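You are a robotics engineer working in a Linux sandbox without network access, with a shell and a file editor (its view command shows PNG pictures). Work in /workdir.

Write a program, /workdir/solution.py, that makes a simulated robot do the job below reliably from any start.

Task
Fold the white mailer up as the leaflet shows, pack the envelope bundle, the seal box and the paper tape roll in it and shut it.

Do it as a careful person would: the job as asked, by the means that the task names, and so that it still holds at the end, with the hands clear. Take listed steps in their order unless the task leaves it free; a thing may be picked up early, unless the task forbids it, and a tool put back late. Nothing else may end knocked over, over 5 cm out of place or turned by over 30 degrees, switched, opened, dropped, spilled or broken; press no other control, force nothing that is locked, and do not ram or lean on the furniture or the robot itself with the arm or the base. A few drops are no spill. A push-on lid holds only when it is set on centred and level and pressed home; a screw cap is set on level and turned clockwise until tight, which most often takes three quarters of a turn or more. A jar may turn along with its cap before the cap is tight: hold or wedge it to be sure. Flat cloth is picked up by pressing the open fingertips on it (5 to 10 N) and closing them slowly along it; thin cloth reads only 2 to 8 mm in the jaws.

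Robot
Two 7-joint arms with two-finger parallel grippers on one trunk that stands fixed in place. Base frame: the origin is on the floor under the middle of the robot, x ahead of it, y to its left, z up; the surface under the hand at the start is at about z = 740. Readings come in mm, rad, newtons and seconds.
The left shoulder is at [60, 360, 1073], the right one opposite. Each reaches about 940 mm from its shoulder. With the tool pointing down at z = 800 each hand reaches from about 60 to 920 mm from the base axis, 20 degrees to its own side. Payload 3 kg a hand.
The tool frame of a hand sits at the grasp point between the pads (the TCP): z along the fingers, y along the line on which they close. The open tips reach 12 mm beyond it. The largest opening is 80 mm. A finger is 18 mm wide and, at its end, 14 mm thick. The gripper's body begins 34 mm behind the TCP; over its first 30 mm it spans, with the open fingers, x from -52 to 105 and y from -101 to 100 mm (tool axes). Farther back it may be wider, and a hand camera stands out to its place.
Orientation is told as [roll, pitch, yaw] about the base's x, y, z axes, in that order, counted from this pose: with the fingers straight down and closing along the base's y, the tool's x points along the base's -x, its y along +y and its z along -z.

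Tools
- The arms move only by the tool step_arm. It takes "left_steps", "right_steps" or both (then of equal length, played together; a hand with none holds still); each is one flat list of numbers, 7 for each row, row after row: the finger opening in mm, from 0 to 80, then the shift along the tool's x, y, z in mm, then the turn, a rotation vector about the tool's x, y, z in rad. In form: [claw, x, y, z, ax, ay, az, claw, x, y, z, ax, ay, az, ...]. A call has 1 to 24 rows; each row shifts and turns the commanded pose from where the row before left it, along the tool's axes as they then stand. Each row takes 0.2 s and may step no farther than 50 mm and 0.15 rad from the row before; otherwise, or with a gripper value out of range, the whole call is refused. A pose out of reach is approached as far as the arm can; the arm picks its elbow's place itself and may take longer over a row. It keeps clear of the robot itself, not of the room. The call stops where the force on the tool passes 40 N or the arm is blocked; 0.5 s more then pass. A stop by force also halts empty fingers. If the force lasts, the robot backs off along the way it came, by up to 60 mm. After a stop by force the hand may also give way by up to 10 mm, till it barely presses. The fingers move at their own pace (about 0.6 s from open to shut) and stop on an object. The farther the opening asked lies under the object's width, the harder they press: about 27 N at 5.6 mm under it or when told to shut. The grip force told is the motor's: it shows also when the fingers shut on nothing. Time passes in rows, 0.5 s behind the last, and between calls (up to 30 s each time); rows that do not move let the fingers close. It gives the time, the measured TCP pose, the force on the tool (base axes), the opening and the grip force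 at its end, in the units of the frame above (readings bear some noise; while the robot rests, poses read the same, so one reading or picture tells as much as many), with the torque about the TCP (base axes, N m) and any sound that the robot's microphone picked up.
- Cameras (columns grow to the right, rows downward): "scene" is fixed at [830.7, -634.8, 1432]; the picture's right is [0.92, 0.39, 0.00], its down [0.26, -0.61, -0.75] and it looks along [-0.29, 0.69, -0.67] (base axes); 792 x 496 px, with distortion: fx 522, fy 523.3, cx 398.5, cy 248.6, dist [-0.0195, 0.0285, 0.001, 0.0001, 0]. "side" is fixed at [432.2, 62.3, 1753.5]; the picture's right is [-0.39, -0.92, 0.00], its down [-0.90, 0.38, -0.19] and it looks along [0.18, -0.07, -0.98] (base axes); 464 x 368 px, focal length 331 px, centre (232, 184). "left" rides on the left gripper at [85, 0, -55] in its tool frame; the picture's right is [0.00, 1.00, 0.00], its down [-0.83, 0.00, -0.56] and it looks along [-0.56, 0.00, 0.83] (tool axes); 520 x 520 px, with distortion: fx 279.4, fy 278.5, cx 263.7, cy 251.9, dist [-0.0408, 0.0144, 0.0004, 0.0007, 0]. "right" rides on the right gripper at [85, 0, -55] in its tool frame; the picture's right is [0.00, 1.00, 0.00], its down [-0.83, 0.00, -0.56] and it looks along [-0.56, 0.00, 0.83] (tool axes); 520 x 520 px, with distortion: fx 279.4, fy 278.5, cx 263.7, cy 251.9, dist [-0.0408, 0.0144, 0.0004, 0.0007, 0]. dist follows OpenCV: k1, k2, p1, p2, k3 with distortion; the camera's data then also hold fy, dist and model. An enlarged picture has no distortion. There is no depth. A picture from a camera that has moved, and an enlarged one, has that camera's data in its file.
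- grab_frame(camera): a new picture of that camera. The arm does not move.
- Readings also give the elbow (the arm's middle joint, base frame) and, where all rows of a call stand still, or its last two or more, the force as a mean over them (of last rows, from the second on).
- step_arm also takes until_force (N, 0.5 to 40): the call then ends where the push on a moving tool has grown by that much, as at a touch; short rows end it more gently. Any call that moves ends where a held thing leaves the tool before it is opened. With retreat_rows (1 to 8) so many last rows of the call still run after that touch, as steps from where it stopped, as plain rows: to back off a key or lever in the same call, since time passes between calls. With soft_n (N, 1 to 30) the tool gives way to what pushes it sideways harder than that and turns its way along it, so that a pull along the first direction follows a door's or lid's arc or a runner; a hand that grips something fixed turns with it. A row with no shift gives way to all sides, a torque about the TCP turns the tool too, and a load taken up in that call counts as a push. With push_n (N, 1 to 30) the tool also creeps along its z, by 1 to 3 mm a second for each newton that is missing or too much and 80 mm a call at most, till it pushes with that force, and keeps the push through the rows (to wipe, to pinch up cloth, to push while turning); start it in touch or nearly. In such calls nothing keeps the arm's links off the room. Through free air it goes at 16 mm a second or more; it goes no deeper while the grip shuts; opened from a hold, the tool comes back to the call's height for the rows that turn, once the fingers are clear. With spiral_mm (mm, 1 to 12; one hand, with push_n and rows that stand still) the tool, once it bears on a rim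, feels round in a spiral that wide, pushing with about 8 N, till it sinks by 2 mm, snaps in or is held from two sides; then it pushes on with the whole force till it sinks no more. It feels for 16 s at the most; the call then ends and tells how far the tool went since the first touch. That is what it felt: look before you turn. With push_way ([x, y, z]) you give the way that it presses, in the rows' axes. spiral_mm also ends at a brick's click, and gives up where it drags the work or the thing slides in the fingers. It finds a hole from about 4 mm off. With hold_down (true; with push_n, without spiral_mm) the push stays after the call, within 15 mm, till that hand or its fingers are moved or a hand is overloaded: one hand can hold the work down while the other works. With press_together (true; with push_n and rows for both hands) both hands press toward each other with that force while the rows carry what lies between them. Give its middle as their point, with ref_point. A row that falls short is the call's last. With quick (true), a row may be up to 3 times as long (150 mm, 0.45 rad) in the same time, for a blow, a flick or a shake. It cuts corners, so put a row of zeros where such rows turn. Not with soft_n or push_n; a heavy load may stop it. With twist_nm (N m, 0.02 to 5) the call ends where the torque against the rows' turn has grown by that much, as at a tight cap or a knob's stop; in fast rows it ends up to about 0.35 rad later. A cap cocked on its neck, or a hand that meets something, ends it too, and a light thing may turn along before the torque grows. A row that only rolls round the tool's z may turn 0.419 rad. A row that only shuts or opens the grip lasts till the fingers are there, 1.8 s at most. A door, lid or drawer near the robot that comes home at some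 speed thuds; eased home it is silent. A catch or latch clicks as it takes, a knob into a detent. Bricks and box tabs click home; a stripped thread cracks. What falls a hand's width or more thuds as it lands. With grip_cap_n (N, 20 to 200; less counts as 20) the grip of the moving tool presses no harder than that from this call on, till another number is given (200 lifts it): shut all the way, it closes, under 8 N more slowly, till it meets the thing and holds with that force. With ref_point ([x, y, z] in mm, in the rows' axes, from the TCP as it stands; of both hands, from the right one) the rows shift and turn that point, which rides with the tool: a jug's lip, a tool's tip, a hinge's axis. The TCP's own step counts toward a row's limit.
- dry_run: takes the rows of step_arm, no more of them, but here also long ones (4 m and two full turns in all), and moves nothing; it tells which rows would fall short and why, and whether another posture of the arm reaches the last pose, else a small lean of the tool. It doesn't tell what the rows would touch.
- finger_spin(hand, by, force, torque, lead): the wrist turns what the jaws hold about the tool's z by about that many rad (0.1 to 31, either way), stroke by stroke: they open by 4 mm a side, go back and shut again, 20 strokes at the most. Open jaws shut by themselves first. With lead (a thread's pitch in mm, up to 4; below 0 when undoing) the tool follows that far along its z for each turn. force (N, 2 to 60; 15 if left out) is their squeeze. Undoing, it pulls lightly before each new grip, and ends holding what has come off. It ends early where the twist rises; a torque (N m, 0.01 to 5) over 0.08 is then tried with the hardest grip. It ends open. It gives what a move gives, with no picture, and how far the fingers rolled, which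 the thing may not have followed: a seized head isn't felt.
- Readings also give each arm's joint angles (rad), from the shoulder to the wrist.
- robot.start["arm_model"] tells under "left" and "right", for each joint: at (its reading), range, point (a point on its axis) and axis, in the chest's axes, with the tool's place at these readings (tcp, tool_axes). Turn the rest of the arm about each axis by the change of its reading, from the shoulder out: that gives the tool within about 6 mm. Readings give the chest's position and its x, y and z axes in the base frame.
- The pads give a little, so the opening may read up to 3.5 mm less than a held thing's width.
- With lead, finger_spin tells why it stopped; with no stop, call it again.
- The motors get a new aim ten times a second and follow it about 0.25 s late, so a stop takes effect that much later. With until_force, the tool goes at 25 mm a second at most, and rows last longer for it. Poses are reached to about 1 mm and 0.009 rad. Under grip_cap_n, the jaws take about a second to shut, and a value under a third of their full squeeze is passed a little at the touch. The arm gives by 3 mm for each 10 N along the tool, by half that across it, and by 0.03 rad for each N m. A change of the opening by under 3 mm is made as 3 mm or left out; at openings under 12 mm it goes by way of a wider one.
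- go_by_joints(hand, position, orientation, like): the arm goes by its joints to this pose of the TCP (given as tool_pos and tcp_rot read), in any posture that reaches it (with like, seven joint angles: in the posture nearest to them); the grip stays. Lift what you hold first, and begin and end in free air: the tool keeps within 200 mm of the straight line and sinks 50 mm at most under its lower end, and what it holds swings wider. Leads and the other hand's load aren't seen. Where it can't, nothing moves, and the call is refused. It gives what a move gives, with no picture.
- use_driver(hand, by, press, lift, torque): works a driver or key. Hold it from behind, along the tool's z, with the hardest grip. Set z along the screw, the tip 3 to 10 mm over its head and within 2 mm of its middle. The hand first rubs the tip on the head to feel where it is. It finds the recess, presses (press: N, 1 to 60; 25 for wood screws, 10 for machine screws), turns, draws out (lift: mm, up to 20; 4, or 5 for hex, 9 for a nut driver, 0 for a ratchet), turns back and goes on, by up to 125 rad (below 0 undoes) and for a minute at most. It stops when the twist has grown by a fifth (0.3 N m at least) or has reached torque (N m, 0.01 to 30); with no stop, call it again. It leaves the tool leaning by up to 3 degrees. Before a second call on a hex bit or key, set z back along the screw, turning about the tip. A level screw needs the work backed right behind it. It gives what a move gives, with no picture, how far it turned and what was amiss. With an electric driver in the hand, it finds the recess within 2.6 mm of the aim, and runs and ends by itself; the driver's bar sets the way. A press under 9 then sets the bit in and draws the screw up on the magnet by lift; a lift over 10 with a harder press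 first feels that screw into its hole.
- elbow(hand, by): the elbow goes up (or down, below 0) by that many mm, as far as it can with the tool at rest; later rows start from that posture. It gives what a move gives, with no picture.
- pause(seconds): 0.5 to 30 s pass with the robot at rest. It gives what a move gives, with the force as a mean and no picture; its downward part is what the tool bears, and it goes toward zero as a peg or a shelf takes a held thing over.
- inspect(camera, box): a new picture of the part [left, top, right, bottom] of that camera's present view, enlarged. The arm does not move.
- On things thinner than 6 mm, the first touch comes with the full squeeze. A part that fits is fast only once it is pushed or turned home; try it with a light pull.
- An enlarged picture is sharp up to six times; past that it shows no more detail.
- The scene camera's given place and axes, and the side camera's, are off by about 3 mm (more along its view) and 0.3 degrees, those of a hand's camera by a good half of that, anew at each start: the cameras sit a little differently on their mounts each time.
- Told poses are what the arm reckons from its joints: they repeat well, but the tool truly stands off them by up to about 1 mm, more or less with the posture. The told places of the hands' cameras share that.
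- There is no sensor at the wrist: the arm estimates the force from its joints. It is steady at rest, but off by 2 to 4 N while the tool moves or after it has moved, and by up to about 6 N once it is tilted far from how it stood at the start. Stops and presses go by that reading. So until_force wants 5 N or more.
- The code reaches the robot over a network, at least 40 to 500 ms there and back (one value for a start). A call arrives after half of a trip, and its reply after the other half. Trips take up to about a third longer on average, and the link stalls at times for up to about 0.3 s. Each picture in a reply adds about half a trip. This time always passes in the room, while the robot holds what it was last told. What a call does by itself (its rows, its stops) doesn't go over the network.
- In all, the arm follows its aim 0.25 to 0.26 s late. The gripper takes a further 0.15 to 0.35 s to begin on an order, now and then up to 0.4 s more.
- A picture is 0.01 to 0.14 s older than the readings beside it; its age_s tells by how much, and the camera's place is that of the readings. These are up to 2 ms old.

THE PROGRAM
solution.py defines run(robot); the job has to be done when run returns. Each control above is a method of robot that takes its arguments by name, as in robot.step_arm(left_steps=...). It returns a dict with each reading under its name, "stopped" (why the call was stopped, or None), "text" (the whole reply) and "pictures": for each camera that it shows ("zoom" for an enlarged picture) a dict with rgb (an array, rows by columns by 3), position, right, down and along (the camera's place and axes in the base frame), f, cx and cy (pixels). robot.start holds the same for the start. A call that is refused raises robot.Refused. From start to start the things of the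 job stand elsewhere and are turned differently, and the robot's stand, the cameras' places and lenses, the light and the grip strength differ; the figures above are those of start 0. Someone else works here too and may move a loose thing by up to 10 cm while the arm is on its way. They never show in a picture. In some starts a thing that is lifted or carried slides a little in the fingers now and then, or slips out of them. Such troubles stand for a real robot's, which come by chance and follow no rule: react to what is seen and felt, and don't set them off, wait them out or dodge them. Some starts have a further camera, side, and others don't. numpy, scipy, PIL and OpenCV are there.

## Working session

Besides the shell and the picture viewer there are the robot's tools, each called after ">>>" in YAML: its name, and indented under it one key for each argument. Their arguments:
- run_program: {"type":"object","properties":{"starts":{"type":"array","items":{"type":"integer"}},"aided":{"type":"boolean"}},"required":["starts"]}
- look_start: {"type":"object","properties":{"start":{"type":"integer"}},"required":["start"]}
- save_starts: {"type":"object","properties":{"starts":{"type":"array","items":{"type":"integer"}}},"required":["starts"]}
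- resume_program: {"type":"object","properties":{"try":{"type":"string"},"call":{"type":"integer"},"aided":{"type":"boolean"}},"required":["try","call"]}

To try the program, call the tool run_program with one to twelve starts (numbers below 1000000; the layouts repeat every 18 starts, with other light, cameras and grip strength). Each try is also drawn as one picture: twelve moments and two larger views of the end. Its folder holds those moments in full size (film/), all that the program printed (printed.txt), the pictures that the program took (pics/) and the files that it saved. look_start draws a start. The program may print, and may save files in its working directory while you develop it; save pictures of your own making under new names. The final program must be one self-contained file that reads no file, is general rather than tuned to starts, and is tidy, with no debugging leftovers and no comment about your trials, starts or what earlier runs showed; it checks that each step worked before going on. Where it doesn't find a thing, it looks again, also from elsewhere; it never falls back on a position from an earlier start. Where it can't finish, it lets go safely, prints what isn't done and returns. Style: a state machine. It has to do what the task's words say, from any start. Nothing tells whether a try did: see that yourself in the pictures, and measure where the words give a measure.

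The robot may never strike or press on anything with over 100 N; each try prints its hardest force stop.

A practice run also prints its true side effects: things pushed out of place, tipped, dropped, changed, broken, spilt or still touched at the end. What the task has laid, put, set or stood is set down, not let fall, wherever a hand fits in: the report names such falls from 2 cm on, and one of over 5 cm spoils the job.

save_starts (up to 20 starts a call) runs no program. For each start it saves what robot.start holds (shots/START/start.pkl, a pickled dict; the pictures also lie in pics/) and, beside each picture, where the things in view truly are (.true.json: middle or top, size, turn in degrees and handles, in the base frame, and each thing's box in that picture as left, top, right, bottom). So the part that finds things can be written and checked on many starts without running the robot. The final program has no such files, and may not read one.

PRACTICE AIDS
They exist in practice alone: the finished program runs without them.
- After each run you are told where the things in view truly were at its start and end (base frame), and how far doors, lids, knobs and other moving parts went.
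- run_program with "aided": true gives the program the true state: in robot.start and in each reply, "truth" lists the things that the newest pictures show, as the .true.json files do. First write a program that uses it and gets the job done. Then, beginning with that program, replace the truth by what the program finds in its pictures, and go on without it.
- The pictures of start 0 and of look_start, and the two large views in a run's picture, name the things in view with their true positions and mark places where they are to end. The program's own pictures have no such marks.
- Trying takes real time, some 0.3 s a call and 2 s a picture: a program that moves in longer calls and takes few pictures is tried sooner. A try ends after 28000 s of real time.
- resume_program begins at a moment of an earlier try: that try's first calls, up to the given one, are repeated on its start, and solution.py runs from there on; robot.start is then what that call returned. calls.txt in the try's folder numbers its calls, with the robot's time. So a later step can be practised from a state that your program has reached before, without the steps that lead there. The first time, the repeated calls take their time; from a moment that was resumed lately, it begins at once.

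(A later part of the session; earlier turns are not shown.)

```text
truly, parts that move: white mailer tuck flap turns from 90 (shut) to 0 (open) degrees: -0 at the start, -1.6 to 119.7 on the way, 88.1 at the end; white mailer right front ear turns from 90 (shut) to 0 (open) degrees: -0 at the start, -16.9 to 153.5 on the way, 89.4 at the end; white mailer front wall turns from 90 (shut) to 0 (open) degrees: 0 at the start, 0 to 144.1 on the way, 89.3 at the end; white mailer right outer wall turns from 90 (shut) to 0 (open) degrees: -0 at the start, -0 to 90.4 on the way, 89.6 at the end; white mailer right wall top turns from 90 (shut) to 0 (open) degrees: -0 at the start, -0 to 89.9 on the way, 88.5 at the end; white mailer left lid wing turns from 90 (shut) to 0 (open) degrees: 0 at the start, 0 to 167 on the way, 94.6 at the end; white mailer lid turns from 90 (shut) to 0 (open) degrees: -0 at the start, -44.2 to 91.5 on the way, 91.4 at the end; white mailer right inner wall turns from 90 (shut) to 0 (open) degrees: -0 at the start, -0.7 to 110.6 on the way, 90.9 at the end
The mailer is folded, packed and shut.

start 335: the program ran to its end; ended at 1069 s after 503 calls; force stops 1, the hardest at 40 N; side effects: none; picture: runs/072_start335/film.png
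truly, at the start (base frame, mm): white mailer middle [563.0, -6.0, 741.0], turned -137.0 degrees; envelope bundle middle [427.0, 168.0, 748.0], turned -48.0 degrees; white mailer inside top [566.0, -9.0, 743.0], turned -137.0 degrees; seal box middle [759.0, 187.0, 748.0], turned 75.0 degrees; paper tape roll middle [399.0, -229.0, 748.0], turned 165.0 degrees; white mailer right lid wing middle [607.0, -191.0, 741.0], turned to 0.0 degrees (shut 90.0, open 0.0); white mailer right back ear middle [545.0, -136.0, 741.0], turned to 0.0 degrees (shut 90.0, open 0.0); white mailer left front ear middle [582.0, 124.0, 741.0], turned to -0.0 degrees (shut 90.0, open 0.0); white mailer right wall top middle [455.0, -109.0, 741.0], turned to -0.0 degrees (shut 90.0, open 0.0); white mailer right inner wall middle [430.0, -133.0, 741.0], turned to -0.0 degrees (shut 90.0, open 0.0); white mailer right outer wall middle [480.0, -85.0, 741.0], turned to -0.0 degrees (shut 90.0, open 0.0); white mailer front wall middle [506.0, 54.0, 741.0], turned to 0.0 degrees (shut 90.0, open 0.0); white mailer lid middle [676.0, -125.0, 741.0], turned to -0.0 degrees (shut 90.0, open 0.0); white mailer back wall middle [621.0, -66.0, 741.0], turned to -0.0 degrees (shut 90.0, open 0.0); white mailer left wall top middle [672.0, 97.0, 741.0], turned to -0.0 degrees (shut 90.0, open 0.0); white mailer left outer wall middle [647.0, 73.0, 741.0], turned to -0.0 degrees (shut 90.0, open 0.0)
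truly, at the end (base frame, mm): white mailer middle [540.0, -23.0, 741.0], turned -90.0 degrees; envelope bundle middle [545.0, -24.0, 751.0], turned -90.0 degrees; white mailer inside top [544.0, -23.0, 743.0], turned -90.0 degrees; seal box middle [535.0, -24.0, 768.0], turned 90.0 degrees; paper tape roll middle [534.0, -22.0, 784.0], turned 134.0 degrees; gusset envelope left flap middle [550.0, -430.0, 741.0], turned to -0.0 degrees (shut 90.0, open 0.0); gusset envelope left gusset middle [550.0, -460.0, 741.0], turned to -0.0 degrees (shut 90.0, open 0.0); white mailer left wall top middle [540.0, 57.0, 805.0], turned to 90.0 degrees (shut 90.0, open 0.0); white mailer right wall top middle [540.0, -103.0, 805.0], turned to 87.7 degrees (shut 90.0, open 0.0); gusset envelope bottom flap middle [433.0, -550.0, 741.0], turned to 0.0 degrees (shut 90.0, open 0.0); gusset envelope bottom gusset middle [481.0, -550.0, 741.0], turned to 0.0 degrees (shut 90.0, open 0.0); gusset envelope middle [550.0, -550.0, 741.0], turned -90.0 degrees; white mailer left front ear middle [511.0, 57.0, 772.0], turned to 89.4 degrees (shut 90.0, open 0.0); white mailer right front ear middle [510.0, -103.0, 772.0], turned to 89.4 degrees (shut 90.0, open 0.0); white mailer left outer wall middle [540.0, 61.0, 773.0], turned to 89.6 degrees (shut 90.0, open 0.0); white mailer right outer wall middle [540.0, -106.0, 773.0], turned to 89.6 degrees (shut 90.0, open 0.0)
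truly, parts that move: white mailer right lid wing turns from 90 (shut) to 0 (open) degrees: 0 at the start, 0 to 167.7 on the way, 98.1 at the end; white mailer right back ear turns from 90 (shut) to 0 (open) degrees: 0 at the start, -40.3 to 148.2 on the way, 89.5 at the end; white mailer left front ear turns from 90 (shut) to 0 (open) degrees: -0 at the start, -16.1 to 155.6 on the way, 89.4 at the end; white mailer right wall top turns from 90 (shut) to 0 (open) degrees: -0 at the start, -0.6 to 89.3 on the way, 87.7 at the end; white mailer right inner wall turns from 90 (shut) to 0 (open) degrees: -0 at the start, -0.7 to 110.7 on the way, 91.6 at the end; white mailer right outer wall turns from 90 (shut) to 0 (open) degrees: -0 at the start, -0.7 to 90.4 on the way, 89.6 at the end; white mailer front wall turns from 90 (shut) to 0 (open) degrees: 0 at the start, 0 to 143.8 on the way, 89.3 at the end; white mailer lid turns from 90 (shut) to 0 (open) degrees: -0 at the start, -43 to 91.5 on the way, 91.5 at the end
The mailer is folded, packed and shut.
```

```bash
cd /workdir; cat dev/ends.py; python3 dev/ends.py 072; for s in 324 325 326 327 328 329 330 331 332 333 334 335; do echo $s $(cat runs/072_start$s/printed.txt | tr '\n' '|'); done; ls runs/072_start328
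```

```text
import sys,glob
from PIL import Image, ImageDraw
ds=sorted(d for r in sys.argv[1:] for d in glob.glob(f'runs/{r}_*'))
W=262;H=260
cols=4
out=Image.new('RGB',(W*cols,H*((len(ds)+cols-1)//cols)))
for i,d in enumerate(ds):
    ps=sorted(glob.glob(d+'/pics/*zoom*.png'))[-1:]
    for j,p in enumerate(ps):
        im=Image.open(p).convert('RGB'); im.thumbnail((W,H))
        ImageDraw.Draw(im).text((3,3),d.split('/')[-1],fill=(255,255,0))
        k=i
        out.paste(im,(k%cols*W,k//cols*H))
out.save('pics/m.png')
324 The mailer is folded, packed and shut.|
325 The mailer is folded, packed and shut.|
326 The mailer is folded, packed and shut.|
327 The mailer is folded, packed and shut.|
328 While making room: the jaws do not hold the thing.|The mailer is folded, packed and shut.|
329 The paper tape roll has slid in the fingers and is taken anew.|The mailer is folded, packed and shut.|
330 The mailer is folded, packed and shut.|
331 The mailer is folded, packed and shut.|
332 The mailer is folded, packed and shut.|
333 The mailer is folded, packed and shut.|
334 The mailer is folded, packed and shut.|
335 The mailer is folded, packed and shut.|
calls.txt
film
film.png
pics
printed.txt
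solution.py
```

View /workdir/pics/m.png

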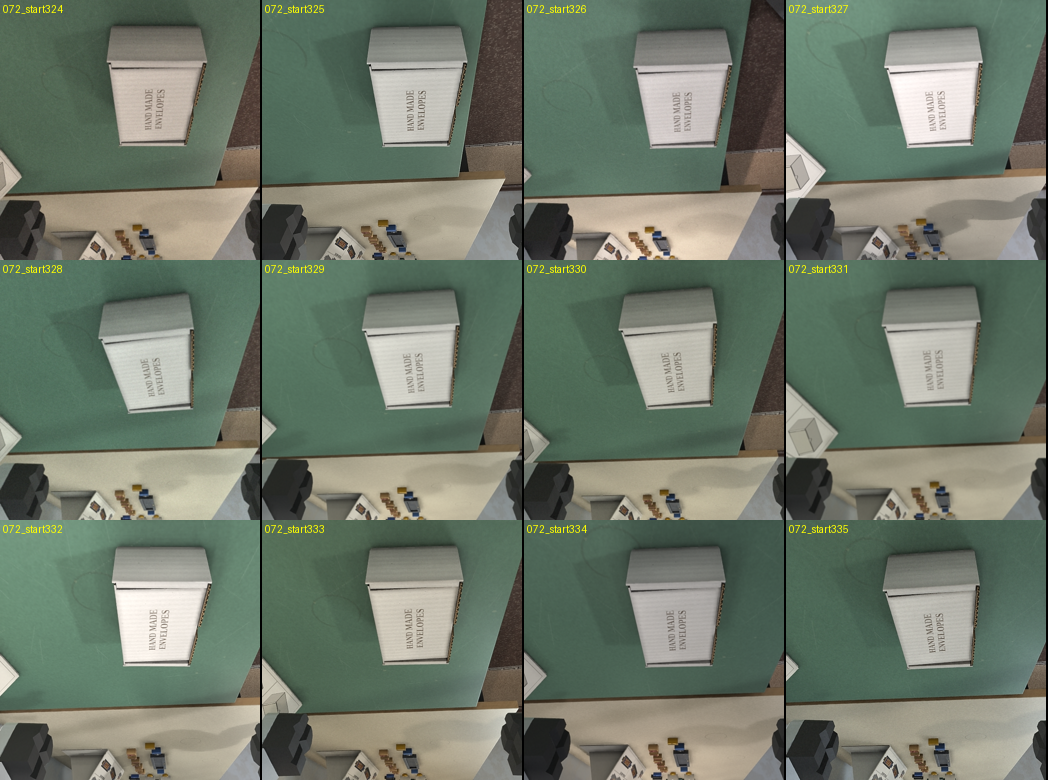

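>>> run_program:
  starts: [336,337,338,339,340,341,2719,8191,31415,65537,271828,999983]

```text
start 336: the program ran to its end; ended at 940 s after 476 calls; force stops 1, the hardest at 40 N; side effects: none; picture: runs/073_start336/film.png
truly, at the start (base frame, mm): white mailer middle [567.0, 32.0, 741.0], turned -128.0 degrees; envelope bundle middle [595.0, 348.0, 748.0], turned -17.0 degrees; white mailer inside top [570.0, 30.0, 743.0], turned -128.0 degrees; seal box middle [820.0, 283.0, 748.0], turned -111.0 degrees; paper tape roll middle [651.0, -276.0, 748.0], turned -28.0 degrees; white mailer left front ear middle [565.0, 163.0, 741.0], turned to -0.0 degrees (shut 90.0, open 0.0); white mailer left inner wall middle [680.0, 178.0, 741.0], turned to -0.0 degrees (shut 90.0, open 0.0); white mailer right lid wing middle [639.0, -143.0, 741.0], turned to 0.0 degrees (shut 90.0, open 0.0); white mailer left wall top middle [659.0, 151.0, 741.0], turned to -0.0 degrees (shut 90.0, open 0.0); white mailer right back ear middle [569.0, -99.0, 741.0], turned to 0.0 degrees (shut 90.0, open 0.0); white mailer left outer wall middle [638.0, 123.0, 741.0], turned to -0.0 degrees (shut 90.0, open 0.0); white mailer lid middle [697.0, -68.0, 741.0], turned to -0.0 degrees (shut 90.0, open 0.0); white mailer right wall top middle [476.0, -86.0, 741.0], turned to -0.0 degrees (shut 90.0, open 0.0); white mailer right outer wall middle [497.0, -59.0, 741.0], turned to -0.0 degrees (shut 90.0, open 0.0); white mailer right inner wall middle [455.0, -113.0, 741.0], turned to -0.0 degrees (shut 90.0, open 0.0); white mailer front wall middle [502.0, 83.0, 741.0], turned to 0.0 degrees (shut 90.0, open 0.0)
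truly, at the end (base frame, mm): white mailer middle [540.0, 45.0, 741.0], turned -87.0 degrees; envelope bundle middle [546.0, 45.0, 751.0], turned 93.0 degrees; white mailer inside top [544.0, 45.0, 743.0], turned -87.0 degrees; seal box middle [534.0, 44.0, 768.0], turned -86.0 degrees; paper tape roll middle [538.0, 46.0, 784.0], turned -55.0 degrees; gusset envelope left flap middle [600.0, -380.0, 741.0], turned to -0.0 degrees (shut 90.0, open 0.0); white mailer left wall top middle [535.0, 125.0, 805.0], turned to 89.7 degrees (shut 90.0, open 0.0); gusset envelope left gusset middle [600.0, -410.0, 741.0], turned to -0.0 degrees (shut 90.0, open 0.0); white mailer right wall top middle [544.0, -35.0, 805.0], turned to 88.8 degrees (shut 90.0, open 0.0); gusset envelope bottom flap middle [483.0, -500.0, 741.0], turned to 0.0 degrees (shut 90.0, open 0.0); white mailer right front ear middle [515.0, -37.0, 772.0], turned to 89.4 degrees (shut 90.0, open 0.0); white mailer left front ear middle [506.0, 123.0, 772.0], turned to 89.4 degrees (shut 90.0, open 0.0); white mailer left outer wall middle [535.0, 129.0, 773.0], turned to 89.6 degrees (shut 90.0, open 0.0); white mailer right outer wall middle [545.0, -38.0, 773.0], turned to 89.6 degrees (shut 90.0, open 0.0); gusset envelope bottom gusset middle [531.0, -500.0, 741.0], turned to 0.0 degrees (shut 90.0, open 0.0); white mailer left inner wall middle [535.0, 121.0, 774.0], turned to 89.7 degrees (shut 90.0, open 0.0)
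truly, parts that move: white mailer left front ear turns from 90 (shut) to 0 (open) degrees: -0 at the start, -16.9 to 154.2 on the way, 89.4 at the end; white mailer left inner wall turns from 90 (shut) to 0 (open) degrees: -0 at the start, -0 to 103.7 on the way, 89.7 at the end; white mailer right lid wing turns from 90 (shut) to 0 (open) degrees: 0 at the start, 0 to 165.9 on the way, 95.6 at the end; white mailer left wall top turns from 90 (shut) to 0 (open) degrees: -0 at the start, -0 to 90.9 on the way, 89.7 at the end; white mailer right back ear turns from 90 (shut) to 0 (open) degrees: 0 at the start, -41.9 to 150.7 on the way, 89.5 at the end; white mailer left outer wall turns from 90 (shut) to 0 (open) degrees: -0 at the start, -0 to 90.4 on the way, 89.6 at the end; white mailer lid turns from 90 (shut) to 0 (open) degrees: -0 at the start, -42.1 to 91.5 on the way, 91.5 at the end; white mailer right wall top turns from 90 (shut) to 0 (open) degrees: -0 at the start, -0.4 to 90 on the way, 88.8 at the end
The mailer is folded, packed and shut.

start 337: the program ran to its end; ended at 1144 s after 489 calls; force stops 2, the hardest at 40 N; side effects: none; picture: runs/073_start337/film.png
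truly, at the start (base frame, mm): white mailer middle [549.0, -2.0, 741.0], turned -176.0 degrees; envelope bundle middle [413.0, 169.0, 748.0], turned -172.0 degrees; white mailer inside top [549.0, -6.0, 743.0], turned -176.0 degrees; seal box middle [583.0, 182.0, 748.0], turned -23.0 degrees; paper tape roll middle [428.0, -396.0, 748.0], turned 153.0 degrees; white mailer tuck flap middle [564.0, -244.0, 741.0], turned to -0.0 degrees (shut 90.0, open 0.0); white mailer lid middle [559.0, -166.0, 741.0], turned to -0.0 degrees (shut 90.0, open 0.0); white mailer right lid wing middle [464.0, -173.0, 741.0], turned to 0.0 degrees (shut 90.0, open 0.0); white mailer front wall middle [543.0, 80.0, 741.0], turned to 0.0 degrees (shut 90.0, open 0.0); white mailer right front ear middle [441.0, 72.0, 741.0], turned to -0.0 degrees (shut 90.0, open 0.0); white mailer back wall middle [554.0, -85.0, 741.0], turned to -0.0 degrees (shut 90.0, open 0.0); white mailer left lid wing middle [654.0, -160.0, 741.0], turned to 0.0 degrees (shut 90.0, open 0.0); white mailer right back ear middle [452.0, -90.0, 741.0], turned to 0.0 degrees (shut 90.0, open 0.0); white mailer left front ear middle [646.0, 86.0, 741.0], turned to -0.0 degrees (shut 90.0, open 0.0); white mailer left back ear middle [656.0, -77.0, 741.0], turned to 0.0 degrees (shut 90.0, open 0.0); white mailer right outer wall middle [434.0, -10.0, 741.0], turned to -0.0 degrees (shut 90.0, open 0.0)
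truly, at the end (base frame, mm): white mailer middle [543.0, -103.0, 741.0], turned -87.0 degrees; envelope bundle middle [547.0, -102.0, 751.0], turned -86.0 degrees; white mailer inside top [547.0, -102.0, 743.0], turned -87.0 degrees; paper tape roll middle [540.0, -102.0, 784.0], turned 127.0 degrees; gusset envelope left flap middle [549.0, -481.0, 741.0], turned to -0.0 degrees (shut 90.0, open 0.0); gusset envelope left gusset middle [549.0, -510.0, 741.0], turned to -0.0 degrees (shut 90.0, open 0.0); gusset envelope bottom flap middle [433.0, -600.0, 741.0], turned to 0.0 degrees (shut 90.0, open 0.0); gusset envelope bottom gusset middle [481.0, -600.0, 741.0], turned to 0.0 degrees (shut 90.0, open 0.0); white mailer left wall top middle [540.0, -22.0, 805.0], turned to 88.3 degrees (shut 90.0, open 0.0); gusset envelope middle [549.0, -600.0, 741.0], turned -90.0 degrees; white mailer right wall top middle [547.0, -183.0, 805.0], turned to 86.1 degrees (shut 90.0, open 0.0); white mailer right front ear middle [518.0, -184.0, 772.0], turned to 89.4 degrees (shut 90.0, open 0.0); white mailer left front ear middle [511.0, -24.0, 772.0], turned to 89.4 degrees (shut 90.0, open 0.0); white mailer left outer wall middle [540.0, -19.0, 773.0], turned to 89.6 degrees (shut 90.0, open 0.0); white mailer right outer wall middle [547.0, -186.0, 773.0], turned to 89.6 degrees (shut 90.0, open 0.0); white mailer left inner wall middle [540.0, -26.0, 774.0], turned to 91.0 degrees (shut 90.0, open 0.0)
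truly, parts that move: white mailer tuck flap turns from 90 (shut) to 0 (open) degrees: -0 at the start, -1.5 to 115.5 on the way, 88.1 at the end; white mailer lid turns from 90 (shut) to 0 (open) degrees: -0 at the start, -43.3 to 91.5 on the way, 91.5 at the end; white mailer right lid wing turns from 90 (shut) to 0 (open) degrees: 0 at the start, 0 to 167.8 on the way, 96.1 at the end; white mailer front wall turns from 90 (shut) to 0 (open) degrees: 0 at the start, 0 to 143.4 on the way, 89.3 at the end; white mailer right front ear turns from 90 (shut) to 0 (open) degrees: -0 at the start, -14.3 to 158.4 on the way, 89.4 at the end; white mailer back wall turns from 90 (shut) to 0 (open) degrees: -0 at the start, -0 to 152.6 on the way, 91.1 at the end; white mailer left lid wing turns from 90 (shut) to 0 (open) degrees: 0 at the start, 0 to 171 on the way, 98.4 at the end; white mailer right back ear turns from 90 (shut) to 0 (open) degrees: 0 at the start, -45.5 to 147.8 on the way, 89.5 at the end
The mailer is folded, packed and shut.

start 338: the program ran to its end; ended at 1181 s after 538 calls; force stops 0; side effects: none; picture: runs/073_start338/film.png
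truly, at the start (base frame, mm): white mailer middle [619.0, -156.0, 741.0], turned -110.0 degrees; envelope bundle middle [560.0, 47.0, 748.0], turned 102.0 degrees; white mailer inside top [623.0, -157.0, 743.0], turned -110.0 degrees; seal box middle [794.0, 44.0, 748.0], turned -154.0 degrees; paper tape roll middle [671.0, -363.0, 748.0], turned 177.0 degrees; white mailer right front ear middle [508.0, -225.0, 741.0], turned to -0.0 degrees (shut 90.0, open 0.0); white mailer right inner wall middle [557.0, -329.0, 741.0], turned to -0.0 degrees (shut 90.0, open 0.0); white mailer right wall top middle [568.0, -297.0, 741.0], turned to -0.0 degrees (shut 90.0, open 0.0); white mailer right outer wall middle [580.0, -264.0, 741.0], turned to -0.0 degrees (shut 90.0, open 0.0); white mailer front wall middle [542.0, -128.0, 741.0], turned to 0.0 degrees (shut 90.0, open 0.0); white mailer right back ear middle [661.0, -280.0, 741.0], turned to 0.0 degrees (shut 90.0, open 0.0); white mailer left front ear middle [577.0, -32.0, 741.0], turned to -0.0 degrees (shut 90.0, open 0.0); white mailer back wall middle [698.0, -184.0, 741.0], turned to -0.0 degrees (shut 90.0, open 0.0); white mailer left inner wall middle [682.0, 17.0, 741.0], turned to -0.0 degrees (shut 90.0, open 0.0); white mailer right lid wing middle [742.0, -301.0, 741.0], turned to 0.0 degrees (shut 90.0, open 0.0); white mailer left wall top middle [670.0, -15.0, 741.0], turned to -0.0 degrees (shut 90.0, open 0.0)
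truly, at the end (base frame, mm): white mailer middle [536.0, -168.0, 741.0], turned -93.0 degrees; envelope bundle middle [541.0, -168.0, 751.0], turned 87.0 degrees; white mailer inside top [540.0, -168.0, 743.0], turned -93.0 degrees; seal box middle [530.0, -168.0, 768.0], turned -93.0 degrees; paper tape roll middle [532.0, -167.0, 784.0], turned 144.0 degrees; gusset envelope bottom flap middle [533.0, -650.0, 741.0], turned to 0.0 degrees (shut 90.0, open 0.0); white mailer right wall top middle [531.0, -248.0, 805.0], turned to 89.0 degrees (shut 90.0, open 0.0); white mailer left wall top middle [540.0, -88.0, 805.0], turned to 87.1 degrees (shut 90.0, open 0.0); gusset envelope bottom gusset middle [581.0, -650.0, 741.0], turned to 0.0 degrees (shut 90.0, open 0.0); gusset envelope left flap middle [650.0, -530.0, 741.0], turned to -0.0 degrees (shut 90.0, open 0.0); gusset envelope left gusset middle [650.0, -560.0, 741.0], turned to -0.0 degrees (shut 90.0, open 0.0); white mailer left front ear middle [511.0, -86.0, 772.0], turned to 89.5 degrees (shut 90.0, open 0.0); white mailer right front ear middle [502.0, -246.0, 772.0], turned to 89.4 degrees (shut 90.0, open 0.0); white mailer right outer wall middle [531.0, -252.0, 773.0], turned to 89.6 degrees (shut 90.0, open 0.0); white mailer left outer wall middle [541.0, -85.0, 773.0], turned to 89.6 degrees (shut 90.0, open 0.0); white mailer right inner wall middle [532.0, -244.0, 774.0], turned to 90.4 degrees (shut 90.0, open 0.0)
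truly, parts that move: white mailer right front ear turns from 90 (shut) to 0 (open) degrees: -0 at the start, -16 to 154.6 on the way, 89.4 at the end; white mailer right inner wall turns from 90 (shut) to 0 (open) degrees: -0 at the start, -1.6 to 109.9 on the way, 90.4 at the end; white mailer right wall top turns from 90 (shut) to 0 (open) degrees: -0 at the start, -0 to 90.8 on the way, 89 at the end; white mailer right outer wall turns from 90 (shut) to 0 (open) degrees: -0 at the start, -0 to 90 on the way, 89.6 at the end; white mailer front wall turns from 90 (shut) to 0 (open) degrees: 0 at the start, 0 to 143.8 on the way, 89.3 at the end; white mailer right back ear turns from 90 (shut) to 0 (open) degrees: 0 at the start, -41.4 to 153.9 on the way, 89.5 at the end; white mailer left front ear turns from 90 (shut) to 0 (open) degrees: -0 at the start, -16 to 157.2 on the way, 89.5 at the end; white mailer back wall turns from 90 (shut) to 0 (open) degrees: -0 at the start, -0.1 to 151.5 on the way, 91.1 at the end
The mailer is folded, packed and shut.

start 339: the program ran to its end; ended at 929 s after 469 calls; force stops 0; side effects: none; picture: runs/073_start339/film.png
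truly, at the start (base frame, mm): white mailer middle [632.0, -137.0, 741.0], turned 147.0 degrees; envelope bundle middle [647.0, 121.0, 748.0], turned -67.0 degrees; white mailer inside top [630.0, -140.0, 743.0], turned 147.0 degrees; seal box middle [464.0, 194.0, 748.0], turned -30.0 degrees; paper tape roll middle [485.0, -461.0, 748.0], turned 61.0 degrees; white mailer lid middle [543.0, -275.0, 741.0], turned to -0.0 degrees (shut 90.0, open 0.0); white mailer left lid wing middle [623.0, -326.0, 741.0], turned to 0.0 degrees (shut 90.0, open 0.0); white mailer tuck flap middle [501.0, -340.0, 741.0], turned to -0.0 degrees (shut 90.0, open 0.0); white mailer back wall middle [587.0, -207.0, 741.0], turned to -0.0 degrees (shut 90.0, open 0.0); white mailer left back ear middle [674.0, -261.0, 741.0], turned to 0.0 degrees (shut 90.0, open 0.0); white mailer right lid wing middle [463.0, -223.0, 741.0], turned to 0.0 degrees (shut 90.0, open 0.0); gusset envelope left flap middle [600.0, -480.0, 741.0], turned to -0.0 degrees (shut 90.0, open 0.0); white mailer right back ear middle [502.0, -150.0, 741.0], turned to 0.0 degrees (shut 90.0, open 0.0); gusset envelope left gusset middle [600.0, -510.0, 741.0], turned to -0.0 degrees (shut 90.0, open 0.0); white mailer left outer wall middle [729.0, -199.0, 741.0], turned to -0.0 degrees (shut 90.0, open 0.0); white mailer left wall top middle [758.0, -218.0, 741.0], turned to -0.0 degrees (shut 90.0, open 0.0)
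truly, at the end (base frame, mm): white mailer middle [540.0, -163.0, 741.0], turned -90.0 degrees; envelope bundle middle [546.0, -163.0, 751.0], turned -90.0 degrees; white mailer inside top [544.0, -163.0, 743.0], turned -90.0 degrees; seal box middle [534.0, -165.0, 768.0], turned 0.0 degrees; paper tape roll middle [537.0, -163.0, 784.0], turned 30.0 degrees; gusset envelope bottom flap middle [483.0, -600.0, 741.0], turned to 0.0 degrees (shut 90.0, open 0.0); gusset envelope bottom gusset middle [531.0, -600.0, 741.0], turned to 0.0 degrees (shut 90.0, open 0.0); gusset envelope left flap middle [600.0, -480.0, 741.0], turned to -0.0 degrees (shut 90.0, open 0.0); gusset envelope left gusset middle [600.0, -510.0, 741.0], turned to -0.0 degrees (shut 90.0, open 0.0); gusset envelope middle [600.0, -600.0, 741.0], turned -90.0 degrees; white mailer left wall top middle [541.0, -83.0, 805.0], turned to 88.6 degrees (shut 90.0, open 0.0); white mailer right wall top middle [540.0, -243.0, 805.0], turned to 88.0 degrees (shut 90.0, open 0.0); white mailer left front ear middle [511.0, -83.0, 772.0], turned to 89.4 degrees (shut 90.0, open 0.0); white mailer right front ear middle [511.0, -243.0, 772.0], turned to 89.4 degrees (shut 90.0, open 0.0); white mailer left outer wall middle [541.0, -79.0, 773.0], turned to 89.6 degrees (shut 90.0, open 0.0); white mailer right outer wall middle [540.0, -246.0, 773.0], turned to 89.6 degrees (shut 90.0, open 0.0)
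truly, parts that move: white mailer lid turns from 90 (shut) to 0 (open) degrees: -0 at the start, -43.6 to 91.5 on the way, 91.4 at the end; white mailer left lid wing turns from 90 (shut) to 0 (open) degrees: 0 at the start, 0 to 167.8 on the way, 94.4 at the end; white mailer tuck flap turns from 90 (shut) to 0 (open) degrees: -0 at the start, -1.6 to 119.1 on the way, 88.1 at the end; white mailer back wall turns from 90 (shut) to 0 (open) degrees: -0 at the start, -0 to 152.5 on the way, 91.1 at the end; white mailer left back ear turns from 90 (shut) to 0 (open) degrees: 0 at the start, -45.1 to 154.9 on the way, 89.5 at the end; white mailer right lid wing turns from 90 (shut) to 0 (open) degrees: 0 at the start, 0 to 166.4 on the way, 95.8 at the end; gusset envelope left flap turns from 90 (shut) to 0 (open) degrees: -0 at the start, -0 to -0 on the way, -0 at the end; white mailer right back ear turns from 90 (shut) to 0 (open) degrees: 0 at the start, -45.1 to 148.9 on the way, 89.5 at the end
The mailer is folded, packed and shut.

start 340: the program ran to its end; ended at 1114 s after 588 calls; force stops 0; side effects: none; picture: runs/073_start340/film.png
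truly, at the start (base frame, mm): white mailer middle [487.0, -138.0, 741.0], turned -109.0 degrees; envelope bundle middle [412.0, 116.0, 748.0], turned 177.0 degrees; white mailer inside top [490.0, -139.0, 743.0], turned -109.0 degrees; seal box middle [730.0, 36.0, 748.0], turned 51.0 degrees; paper tape roll middle [500.0, -406.0, 748.0], turned -107.0 degrees; gusset envelope left flap middle [550.0, -530.0, 741.0], turned to -0.0 degrees (shut 90.0, open 0.0); gusset envelope left gusset middle [550.0, -560.0, 741.0], turned to -0.0 degrees (shut 90.0, open 0.0); white mailer right inner wall middle [428.0, -312.0, 741.0], turned to -0.0 degrees (shut 90.0, open 0.0); white mailer right wall top middle [439.0, -280.0, 741.0], turned to -0.0 degrees (shut 90.0, open 0.0); white mailer right back ear middle [531.0, -261.0, 741.0], turned to 0.0 degrees (shut 90.0, open 0.0); white mailer right lid wing middle [612.0, -280.0, 741.0], turned to 0.0 degrees (shut 90.0, open 0.0); white mailer right outer wall middle [450.0, -247.0, 741.0], turned to -0.0 degrees (shut 90.0, open 0.0); white mailer left inner wall middle [546.0, 36.0, 741.0], turned to -0.0 degrees (shut 90.0, open 0.0); gusset envelope bottom gusset middle [481.0, -650.0, 741.0], turned to 0.0 degrees (shut 90.0, open 0.0); white mailer left wall top middle [535.0, 4.0, 741.0], turned to -0.0 degrees (shut 90.0, open 0.0); gusset envelope middle [550.0, -650.0, 741.0], turned -90.0 degrees
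truly, at the end (base frame, mm): white mailer middle [538.0, -85.0, 741.0], turned -91.0 degrees; envelope bundle middle [544.0, -85.0, 751.0], turned -91.0 degrees; white mailer inside top [542.0, -85.0, 743.0], turned -91.0 degrees; seal box middle [534.0, -85.0, 768.0], turned 90.0 degrees; paper tape roll middle [535.0, -85.0, 784.0], turned -167.0 degrees; gusset envelope left flap middle [550.0, -530.0, 741.0], turned to -0.0 degrees (shut 90.0, open 0.0); gusset envelope left gusset middle [550.0, -560.0, 741.0], turned to -0.0 degrees (shut 90.0, open 0.0); white mailer left wall top middle [539.0, -4.0, 805.0], turned to 88.5 degrees (shut 90.0, open 0.0); white mailer right wall top middle [537.0, -165.0, 805.0], turned to 87.0 degrees (shut 90.0, open 0.0); white mailer left front ear middle [510.0, -4.0, 772.0], turned to 89.4 degrees (shut 90.0, open 0.0); white mailer right front ear middle [508.0, -164.0, 772.0], turned to 89.4 degrees (shut 90.0, open 0.0); white mailer left outer wall middle [540.0, -1.0, 773.0], turned to 89.6 degrees (shut 90.0, open 0.0); white mailer right outer wall middle [537.0, -168.0, 773.0], turned to 89.6 degrees (shut 90.0, open 0.0); white mailer left inner wall middle [539.0, -8.0, 774.0], turned to 90.9 degrees (shut 90.0, open 0.0); white mailer right inner wall middle [537.0, -161.0, 774.0], turned to 92.4 degrees (shut 90.0, open 0.0); white mailer left lid wing middle [541.0, -14.0, 779.0], turned to 93.2 degrees (shut 90.0, open 0.0)
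truly, parts that move: gusset envelope left flap turns from 90 (shut) to 0 (open) degrees: -0 at the start, -0 to -0 on the way, -0 at the end; gusset envelope left gusset turns from 90 (shut) to 0 (open) degrees: -0 at the start, -0 to -0 on the way, -0 at the end; white mailer right inner wall turns from 90 (shut) to 0 (open) degrees: -0 at the start, -0.7 to 109.9 on the way, 92.4 at the end; white mailer right wall top turns from 90 (shut) to 0 (open) degrees: -0 at the start, -0.6 to 89.2 on the way, 87 at the end; white mailer right back ear turns from 90 (shut) to 0 (open) degrees: 0 at the start, -45.9 to 149.3 on the way, 89.5 at the end; white mailer right lid wing turns from 90 (shut) to 0 (open) degrees: 0 at the start, 0 to 166.4 on the way, 95 at the end; white mailer right outer wall turns from 90 (shut) to 0 (open) degrees: -0 at the start, -0.6 to 90.4 on the way, 89.6 at the end; white mailer left inner wall turns from 90 (shut) to 0 (open) degrees: -0 at the start, -0.7 to 107.5 on the way, 90.9 at the end
While packing the three things: the jaws do not hold the thing.
The mailer is folded, packed and shut.

start 341: the program ran to its end; ended at 1106 s after 512 calls; force stops 1, the hardest at 40 N; side effects: none; picture: runs/073_start341/film.png
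truly, at the start (base frame, mm): white mailer middle [572.0, 23.0, 741.0], turned -152.0 degrees; envelope bundle middle [470.0, 266.0, 748.0], turned -104.0 degrees; white mailer inside top [574.0, 19.0, 743.0], turned -152.0 degrees; seal box middle [652.0, 338.0, 748.0], turned 103.0 degrees; paper tape roll middle [488.0, -201.0, 748.0], turned 173.0 degrees; white mailer right lid wing middle [566.0, -167.0, 741.0], turned to 0.0 degrees (shut 90.0, open 0.0); white mailer right back ear middle [520.0, -98.0, 741.0], turned to 0.0 degrees (shut 90.0, open 0.0); white mailer lid middle [650.0, -122.0, 741.0], turned to -0.0 degrees (shut 90.0, open 0.0); white mailer right wall top middle [440.0, -48.0, 741.0], turned to -0.0 degrees (shut 90.0, open 0.0); white mailer right outer wall middle [471.0, -32.0, 741.0], turned to -0.0 degrees (shut 90.0, open 0.0); white mailer right inner wall middle [410.0, -64.0, 741.0], turned to -0.0 degrees (shut 90.0, open 0.0); white mailer back wall middle [611.0, -50.0, 741.0], turned to -0.0 degrees (shut 90.0, open 0.0); gusset envelope left flap middle [550.0, -330.0, 741.0], turned to -0.0 degrees (shut 90.0, open 0.0); white mailer tuck flap middle [687.0, -190.0, 741.0], turned to -0.0 degrees (shut 90.0, open 0.0); gusset envelope left gusset middle [550.0, -360.0, 741.0], turned to -0.0 degrees (shut 90.0, open 0.0); white mailer front wall middle [533.0, 96.0, 741.0], turned to 0.0 degrees (shut 90.0, open 0.0)
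truly, at the end (base frame, mm): white mailer middle [536.0, 26.0, 741.0], turned -87.0 degrees; envelope bundle middle [542.0, 26.0, 751.0], turned -87.0 degrees; white mailer inside top [540.0, 26.0, 743.0], turned -87.0 degrees; seal box middle [530.0, 26.0, 768.0], turned 93.0 degrees; paper tape roll middle [533.0, 25.0, 784.0], turned 145.0 degrees; gusset envelope left flap middle [550.0, -330.0, 741.0], turned to -0.0 degrees (shut 90.0, open 0.0); gusset envelope left gusset middle [550.0, -360.0, 741.0], turned to -0.0 degrees (shut 90.0, open 0.0); gusset envelope bottom flap middle [433.0, -450.0, 741.0], turned to 0.0 degrees (shut 90.0, open 0.0); gusset envelope bottom gusset middle [481.0, -450.0, 741.0], turned to 0.0 degrees (shut 90.0, open 0.0); gusset envelope middle [550.0, -450.0, 741.0], turned -90.0 degrees; white mailer left wall top middle [532.0, 106.0, 805.0], turned to 87.6 degrees (shut 90.0, open 0.0); white mailer right wall top middle [540.0, -54.0, 805.0], turned to 88.4 degrees (shut 90.0, open 0.0); white mailer left front ear middle [503.0, 104.0, 772.0], turned to 89.4 degrees (shut 90.0, open 0.0); white mailer right front ear middle [511.0, -56.0, 772.0], turned to 89.4 degrees (shut 90.0, open 0.0); white mailer left outer wall middle [532.0, 109.0, 773.0], turned to 89.6 degrees (shut 90.0, open 0.0); gusset envelope top gusset middle [619.0, -450.0, 741.0], turned to 0.0 degrees (shut 90.0, open 0.0)
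truly, parts that move: white mailer right lid wing turns from 90 (shut) to 0 (open) degrees: 0 at the start, 0 to 166.5 on the way, 96 at the end; white mailer right back ear turns from 90 (shut) to 0 (open) degrees: 0 at the start, -44.5 to 149.1 on the way, 89.5 at the end; white mailer lid turns from 90 (shut) to 0 (open) degrees: -0 at the start, -43.6 to 91.5 on the way, 91.5 at the end; white mailer right wall top turns from 90 (shut) to 0 (open) degrees: -0 at the start, -0.7 to 90.4 on the way, 88.4 at the end; white mailer right outer wall turns from 90 (shut) to 0 (open) degrees: -0 at the start, -0.2 to 90.4 on the way, 89.6 at the end; white mailer right inner wall turns from 90 (shut) to 0 (open) degrees: -0 at the start, -0.8 to 110.1 on the way, 90.9 at the end; white mailer back wall turns from 90 (shut) to 0 (open) degrees: -0 at the start, -0 to 152.3 on the way, 91.1 at the end; gusset envelope left flap turns from 90 (shut) to 0 (open) degrees: -0 at the start, -0 to -0 on the way, -0 at the end
The mailer is folded, packed and shut.

start 2719: the program ran to its end; ended at 1127 s after 519 calls; force stops 1, the hardest at 40 N; side effects: none; picture: runs/073_start2719/film.png
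truly, at the start (base frame, mm): white mailer middle [687.0, -92.0, 741.0], turned 114.0 degrees; envelope bundle middle [528.0, 138.0, 748.0], turned 48.0 degrees; white mailer inside top [684.0, -94.0, 743.0], turned 114.0 degrees; seal box middle [698.0, 150.0, 748.0], turned -8.0 degrees; paper tape roll middle [697.0, -407.0, 748.0], turned 1.0 degrees; white mailer right inner wall middle [612.0, 76.0, 741.0], turned to -0.0 degrees (shut 90.0, open 0.0); white mailer right wall top middle [626.0, 45.0, 741.0], turned to -0.0 degrees (shut 90.0, open 0.0); white mailer right outer wall middle [640.0, 13.0, 741.0], turned to -0.0 degrees (shut 90.0, open 0.0); white mailer left lid wing middle [576.0, -246.0, 741.0], turned to 0.0 degrees (shut 90.0, open 0.0); white mailer right front ear middle [720.0, 35.0, 741.0], turned to -0.0 degrees (shut 90.0, open 0.0); white mailer right back ear middle [571.0, -32.0, 741.0], turned to 0.0 degrees (shut 90.0, open 0.0); white mailer left back ear middle [654.0, -219.0, 741.0], turned to 0.0 degrees (shut 90.0, open 0.0); white mailer lid middle [537.0, -159.0, 741.0], turned to -0.0 degrees (shut 90.0, open 0.0); white mailer tuck flap middle [466.0, -191.0, 741.0], turned to -0.0 degrees (shut 90.0, open 0.0); white mailer back wall middle [611.0, -126.0, 741.0], turned to -0.0 degrees (shut 90.0, open 0.0); white mailer left outer wall middle [734.0, -197.0, 741.0], turned to -0.0 degrees (shut 90.0, open 0.0)
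truly, at the end (base frame, mm): white mailer middle [543.0, -87.0, 741.0], turned -91.0 degrees; envelope bundle middle [548.0, -87.0, 751.0], turned 89.0 degrees; white mailer inside top [547.0, -87.0, 743.0], turned -91.0 degrees; seal box middle [539.0, -87.0, 768.0], turned -1.0 degrees; paper tape roll middle [539.0, -86.0, 784.0], turned -30.0 degrees; white mailer right wall top middle [542.0, -167.0, 805.0], turned to 86.6 degrees (shut 90.0, open 0.0); white mailer left wall top middle [544.0, -6.0, 805.0], turned to 88.2 degrees (shut 90.0, open 0.0); gusset envelope bottom flap middle [533.0, -600.0, 741.0], turned to 0.0 degrees (shut 90.0, open 0.0); gusset envelope left flap middle [650.0, -480.0, 741.0], turned to -0.0 degrees (shut 90.0, open 0.0); gusset envelope left gusset middle [650.0, -510.0, 741.0], turned to -0.0 degrees (shut 90.0, open 0.0); white mailer left front ear middle [515.0, -6.0, 772.0], turned to 89.4 degrees (shut 90.0, open 0.0); white mailer right front ear middle [512.0, -166.0, 772.0], turned to 89.4 degrees (shut 90.0, open 0.0); gusset envelope bottom gusset middle [581.0, -600.0, 741.0], turned to 0.0 degrees (shut 90.0, open 0.0); white mailer right outer wall middle [541.0, -170.0, 773.0], turned to 89.6 degrees (shut 90.0, open 0.0); white mailer left outer wall middle [544.0, -3.0, 773.0], turned to 89.6 degrees (shut 90.0, open 0.0); white mailer right inner wall middle [542.0, -163.0, 774.0], turned to 92.7 degrees (shut 90.0, open 0.0)
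truly, parts that move: white mailer right inner wall turns from 90 (shut) to 0 (open) degrees: -0 at the start, -0.7 to 110.6 on the way, 92.7 at the end; white mailer right wall top turns from 90 (shut) to 0 (open) degrees: -0 at the start, -0.5 to 89.3 on the way, 86.6 at the end; white mailer right outer wall turns from 90 (shut) to 0 (open) degrees: -0 at the start, -0.7 to 90.4 on the way, 89.6 at the end; white mailer left lid wing turns from 90 (shut) to 0 (open) degrees: 0 at the start, 0 to 168.7 on the way, 97.8 at the end; white mailer right front ear turns from 90 (shut) to 0 (open) degrees: -0 at the start, -12.4 to 153.3 on the way, 89.4 at the end; white mailer right back ear turns from 90 (shut) to 0 (open) degrees: 0 at the start, -44.3 to 149.3 on the way, 89.5 at the end; white mailer left back ear turns from 90 (shut) to 0 (open) degrees: 0 at the start, -44.3 to 154.7 on the way, 89.5 at the end; white mailer lid turns from 90 (shut) to 0 (open) degrees: -0 at the start, -43.4 to 91.5 on the way, 91.5 at the end
The mailer is folded, packed and shut.

start 8191: the program ran to its end; ended at 1204 s after 535 calls; force stops 1, the hardest at 40 N; side effects: none; picture: runs/073_start8191/film.png
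truly, at the start (base frame, mm): white mailer middle [687.0, -92.0, 741.0], turned 114.0 degrees; envelope bundle middle [528.0, 138.0, 748.0], turned 48.0 degrees; white mailer inside top [684.0, -94.0, 743.0], turned 114.0 degrees; seal box middle [698.0, 150.0, 748.0], turned -8.0 degrees; paper tape roll middle [697.0, -407.0, 748.0], turned 1.0 degrees; white mailer right inner wall middle [612.0, 76.0, 741.0], turned to -0.0 degrees (shut 90.0, open 0.0); white mailer right wall top middle [626.0, 45.0, 741.0], turned to -0.0 degrees (shut 90.0, open 0.0); white mailer right outer wall middle [640.0, 13.0, 741.0], turned to -0.0 degrees (shut 90.0, open 0.0); white mailer right back ear middle [571.0, -32.0, 741.0], turned to 0.0 degrees (shut 90.0, open 0.0); white mailer right front ear middle [720.0, 35.0, 741.0], turned to -0.0 degrees (shut 90.0, open 0.0); white mailer right lid wing middle [498.0, -72.0, 741.0], turned to 0.0 degrees (shut 90.0, open 0.0); white mailer left lid wing middle [576.0, -246.0, 741.0], turned to 0.0 degrees (shut 90.0, open 0.0); white mailer tuck flap middle [466.0, -191.0, 741.0], turned to -0.0 degrees (shut 90.0, open 0.0); gusset envelope left flap middle [650.0, -480.0, 741.0], turned to -0.0 degrees (shut 90.0, open 0.0); white mailer back wall middle [611.0, -126.0, 741.0], turned to -0.0 degrees (shut 90.0, open 0.0); white mailer left back ear middle [654.0, -219.0, 741.0], turned to 0.0 degrees (shut 90.0, open 0.0)
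truly, at the end (base frame, mm): white mailer middle [535.0, -85.0, 741.0], turned -96.0 degrees; envelope bundle middle [539.0, -85.0, 751.0], turned 84.0 degrees; white mailer inside top [539.0, -85.0, 743.0], turned -96.0 degrees; seal box middle [530.0, -84.0, 768.0], turned -6.0 degrees; paper tape roll middle [531.0, -83.0, 784.0], turned -35.0 degrees; white mailer right wall top middle [528.0, -165.0, 805.0], turned to 87.8 degrees (shut 90.0, open 0.0); white mailer left wall top middle [543.0, -5.0, 805.0], turned to 89.0 degrees (shut 90.0, open 0.0); gusset envelope bottom flap middle [533.0, -600.0, 741.0], turned to 0.0 degrees (shut 90.0, open 0.0); gusset envelope left flap middle [650.0, -480.0, 741.0], turned to -0.0 degrees (shut 90.0, open 0.0); white mailer right outer wall middle [527.0, -168.0, 773.0], turned to 89.6 degrees (shut 90.0, open 0.0); white mailer left front ear middle [514.0, -2.0, 772.0], turned to 89.4 degrees (shut 90.0, open 0.0); gusset envelope left gusset middle [650.0, -510.0, 741.0], turned to -0.0 degrees (shut 90.0, open 0.0); white mailer right front ear middle [499.0, -162.0, 772.0], turned to 89.4 degrees (shut 90.0, open 0.0); gusset envelope bottom gusset middle [581.0, -600.0, 741.0], turned to 0.0 degrees (shut 90.0, open 0.0); white mailer right inner wall middle [528.0, -161.0, 774.0], turned to 91.5 degrees (shut 90.0, open 0.0); white mailer left outer wall middle [543.0, -2.0, 773.0], turned to 89.6 degrees (shut 90.0, open 0.0)
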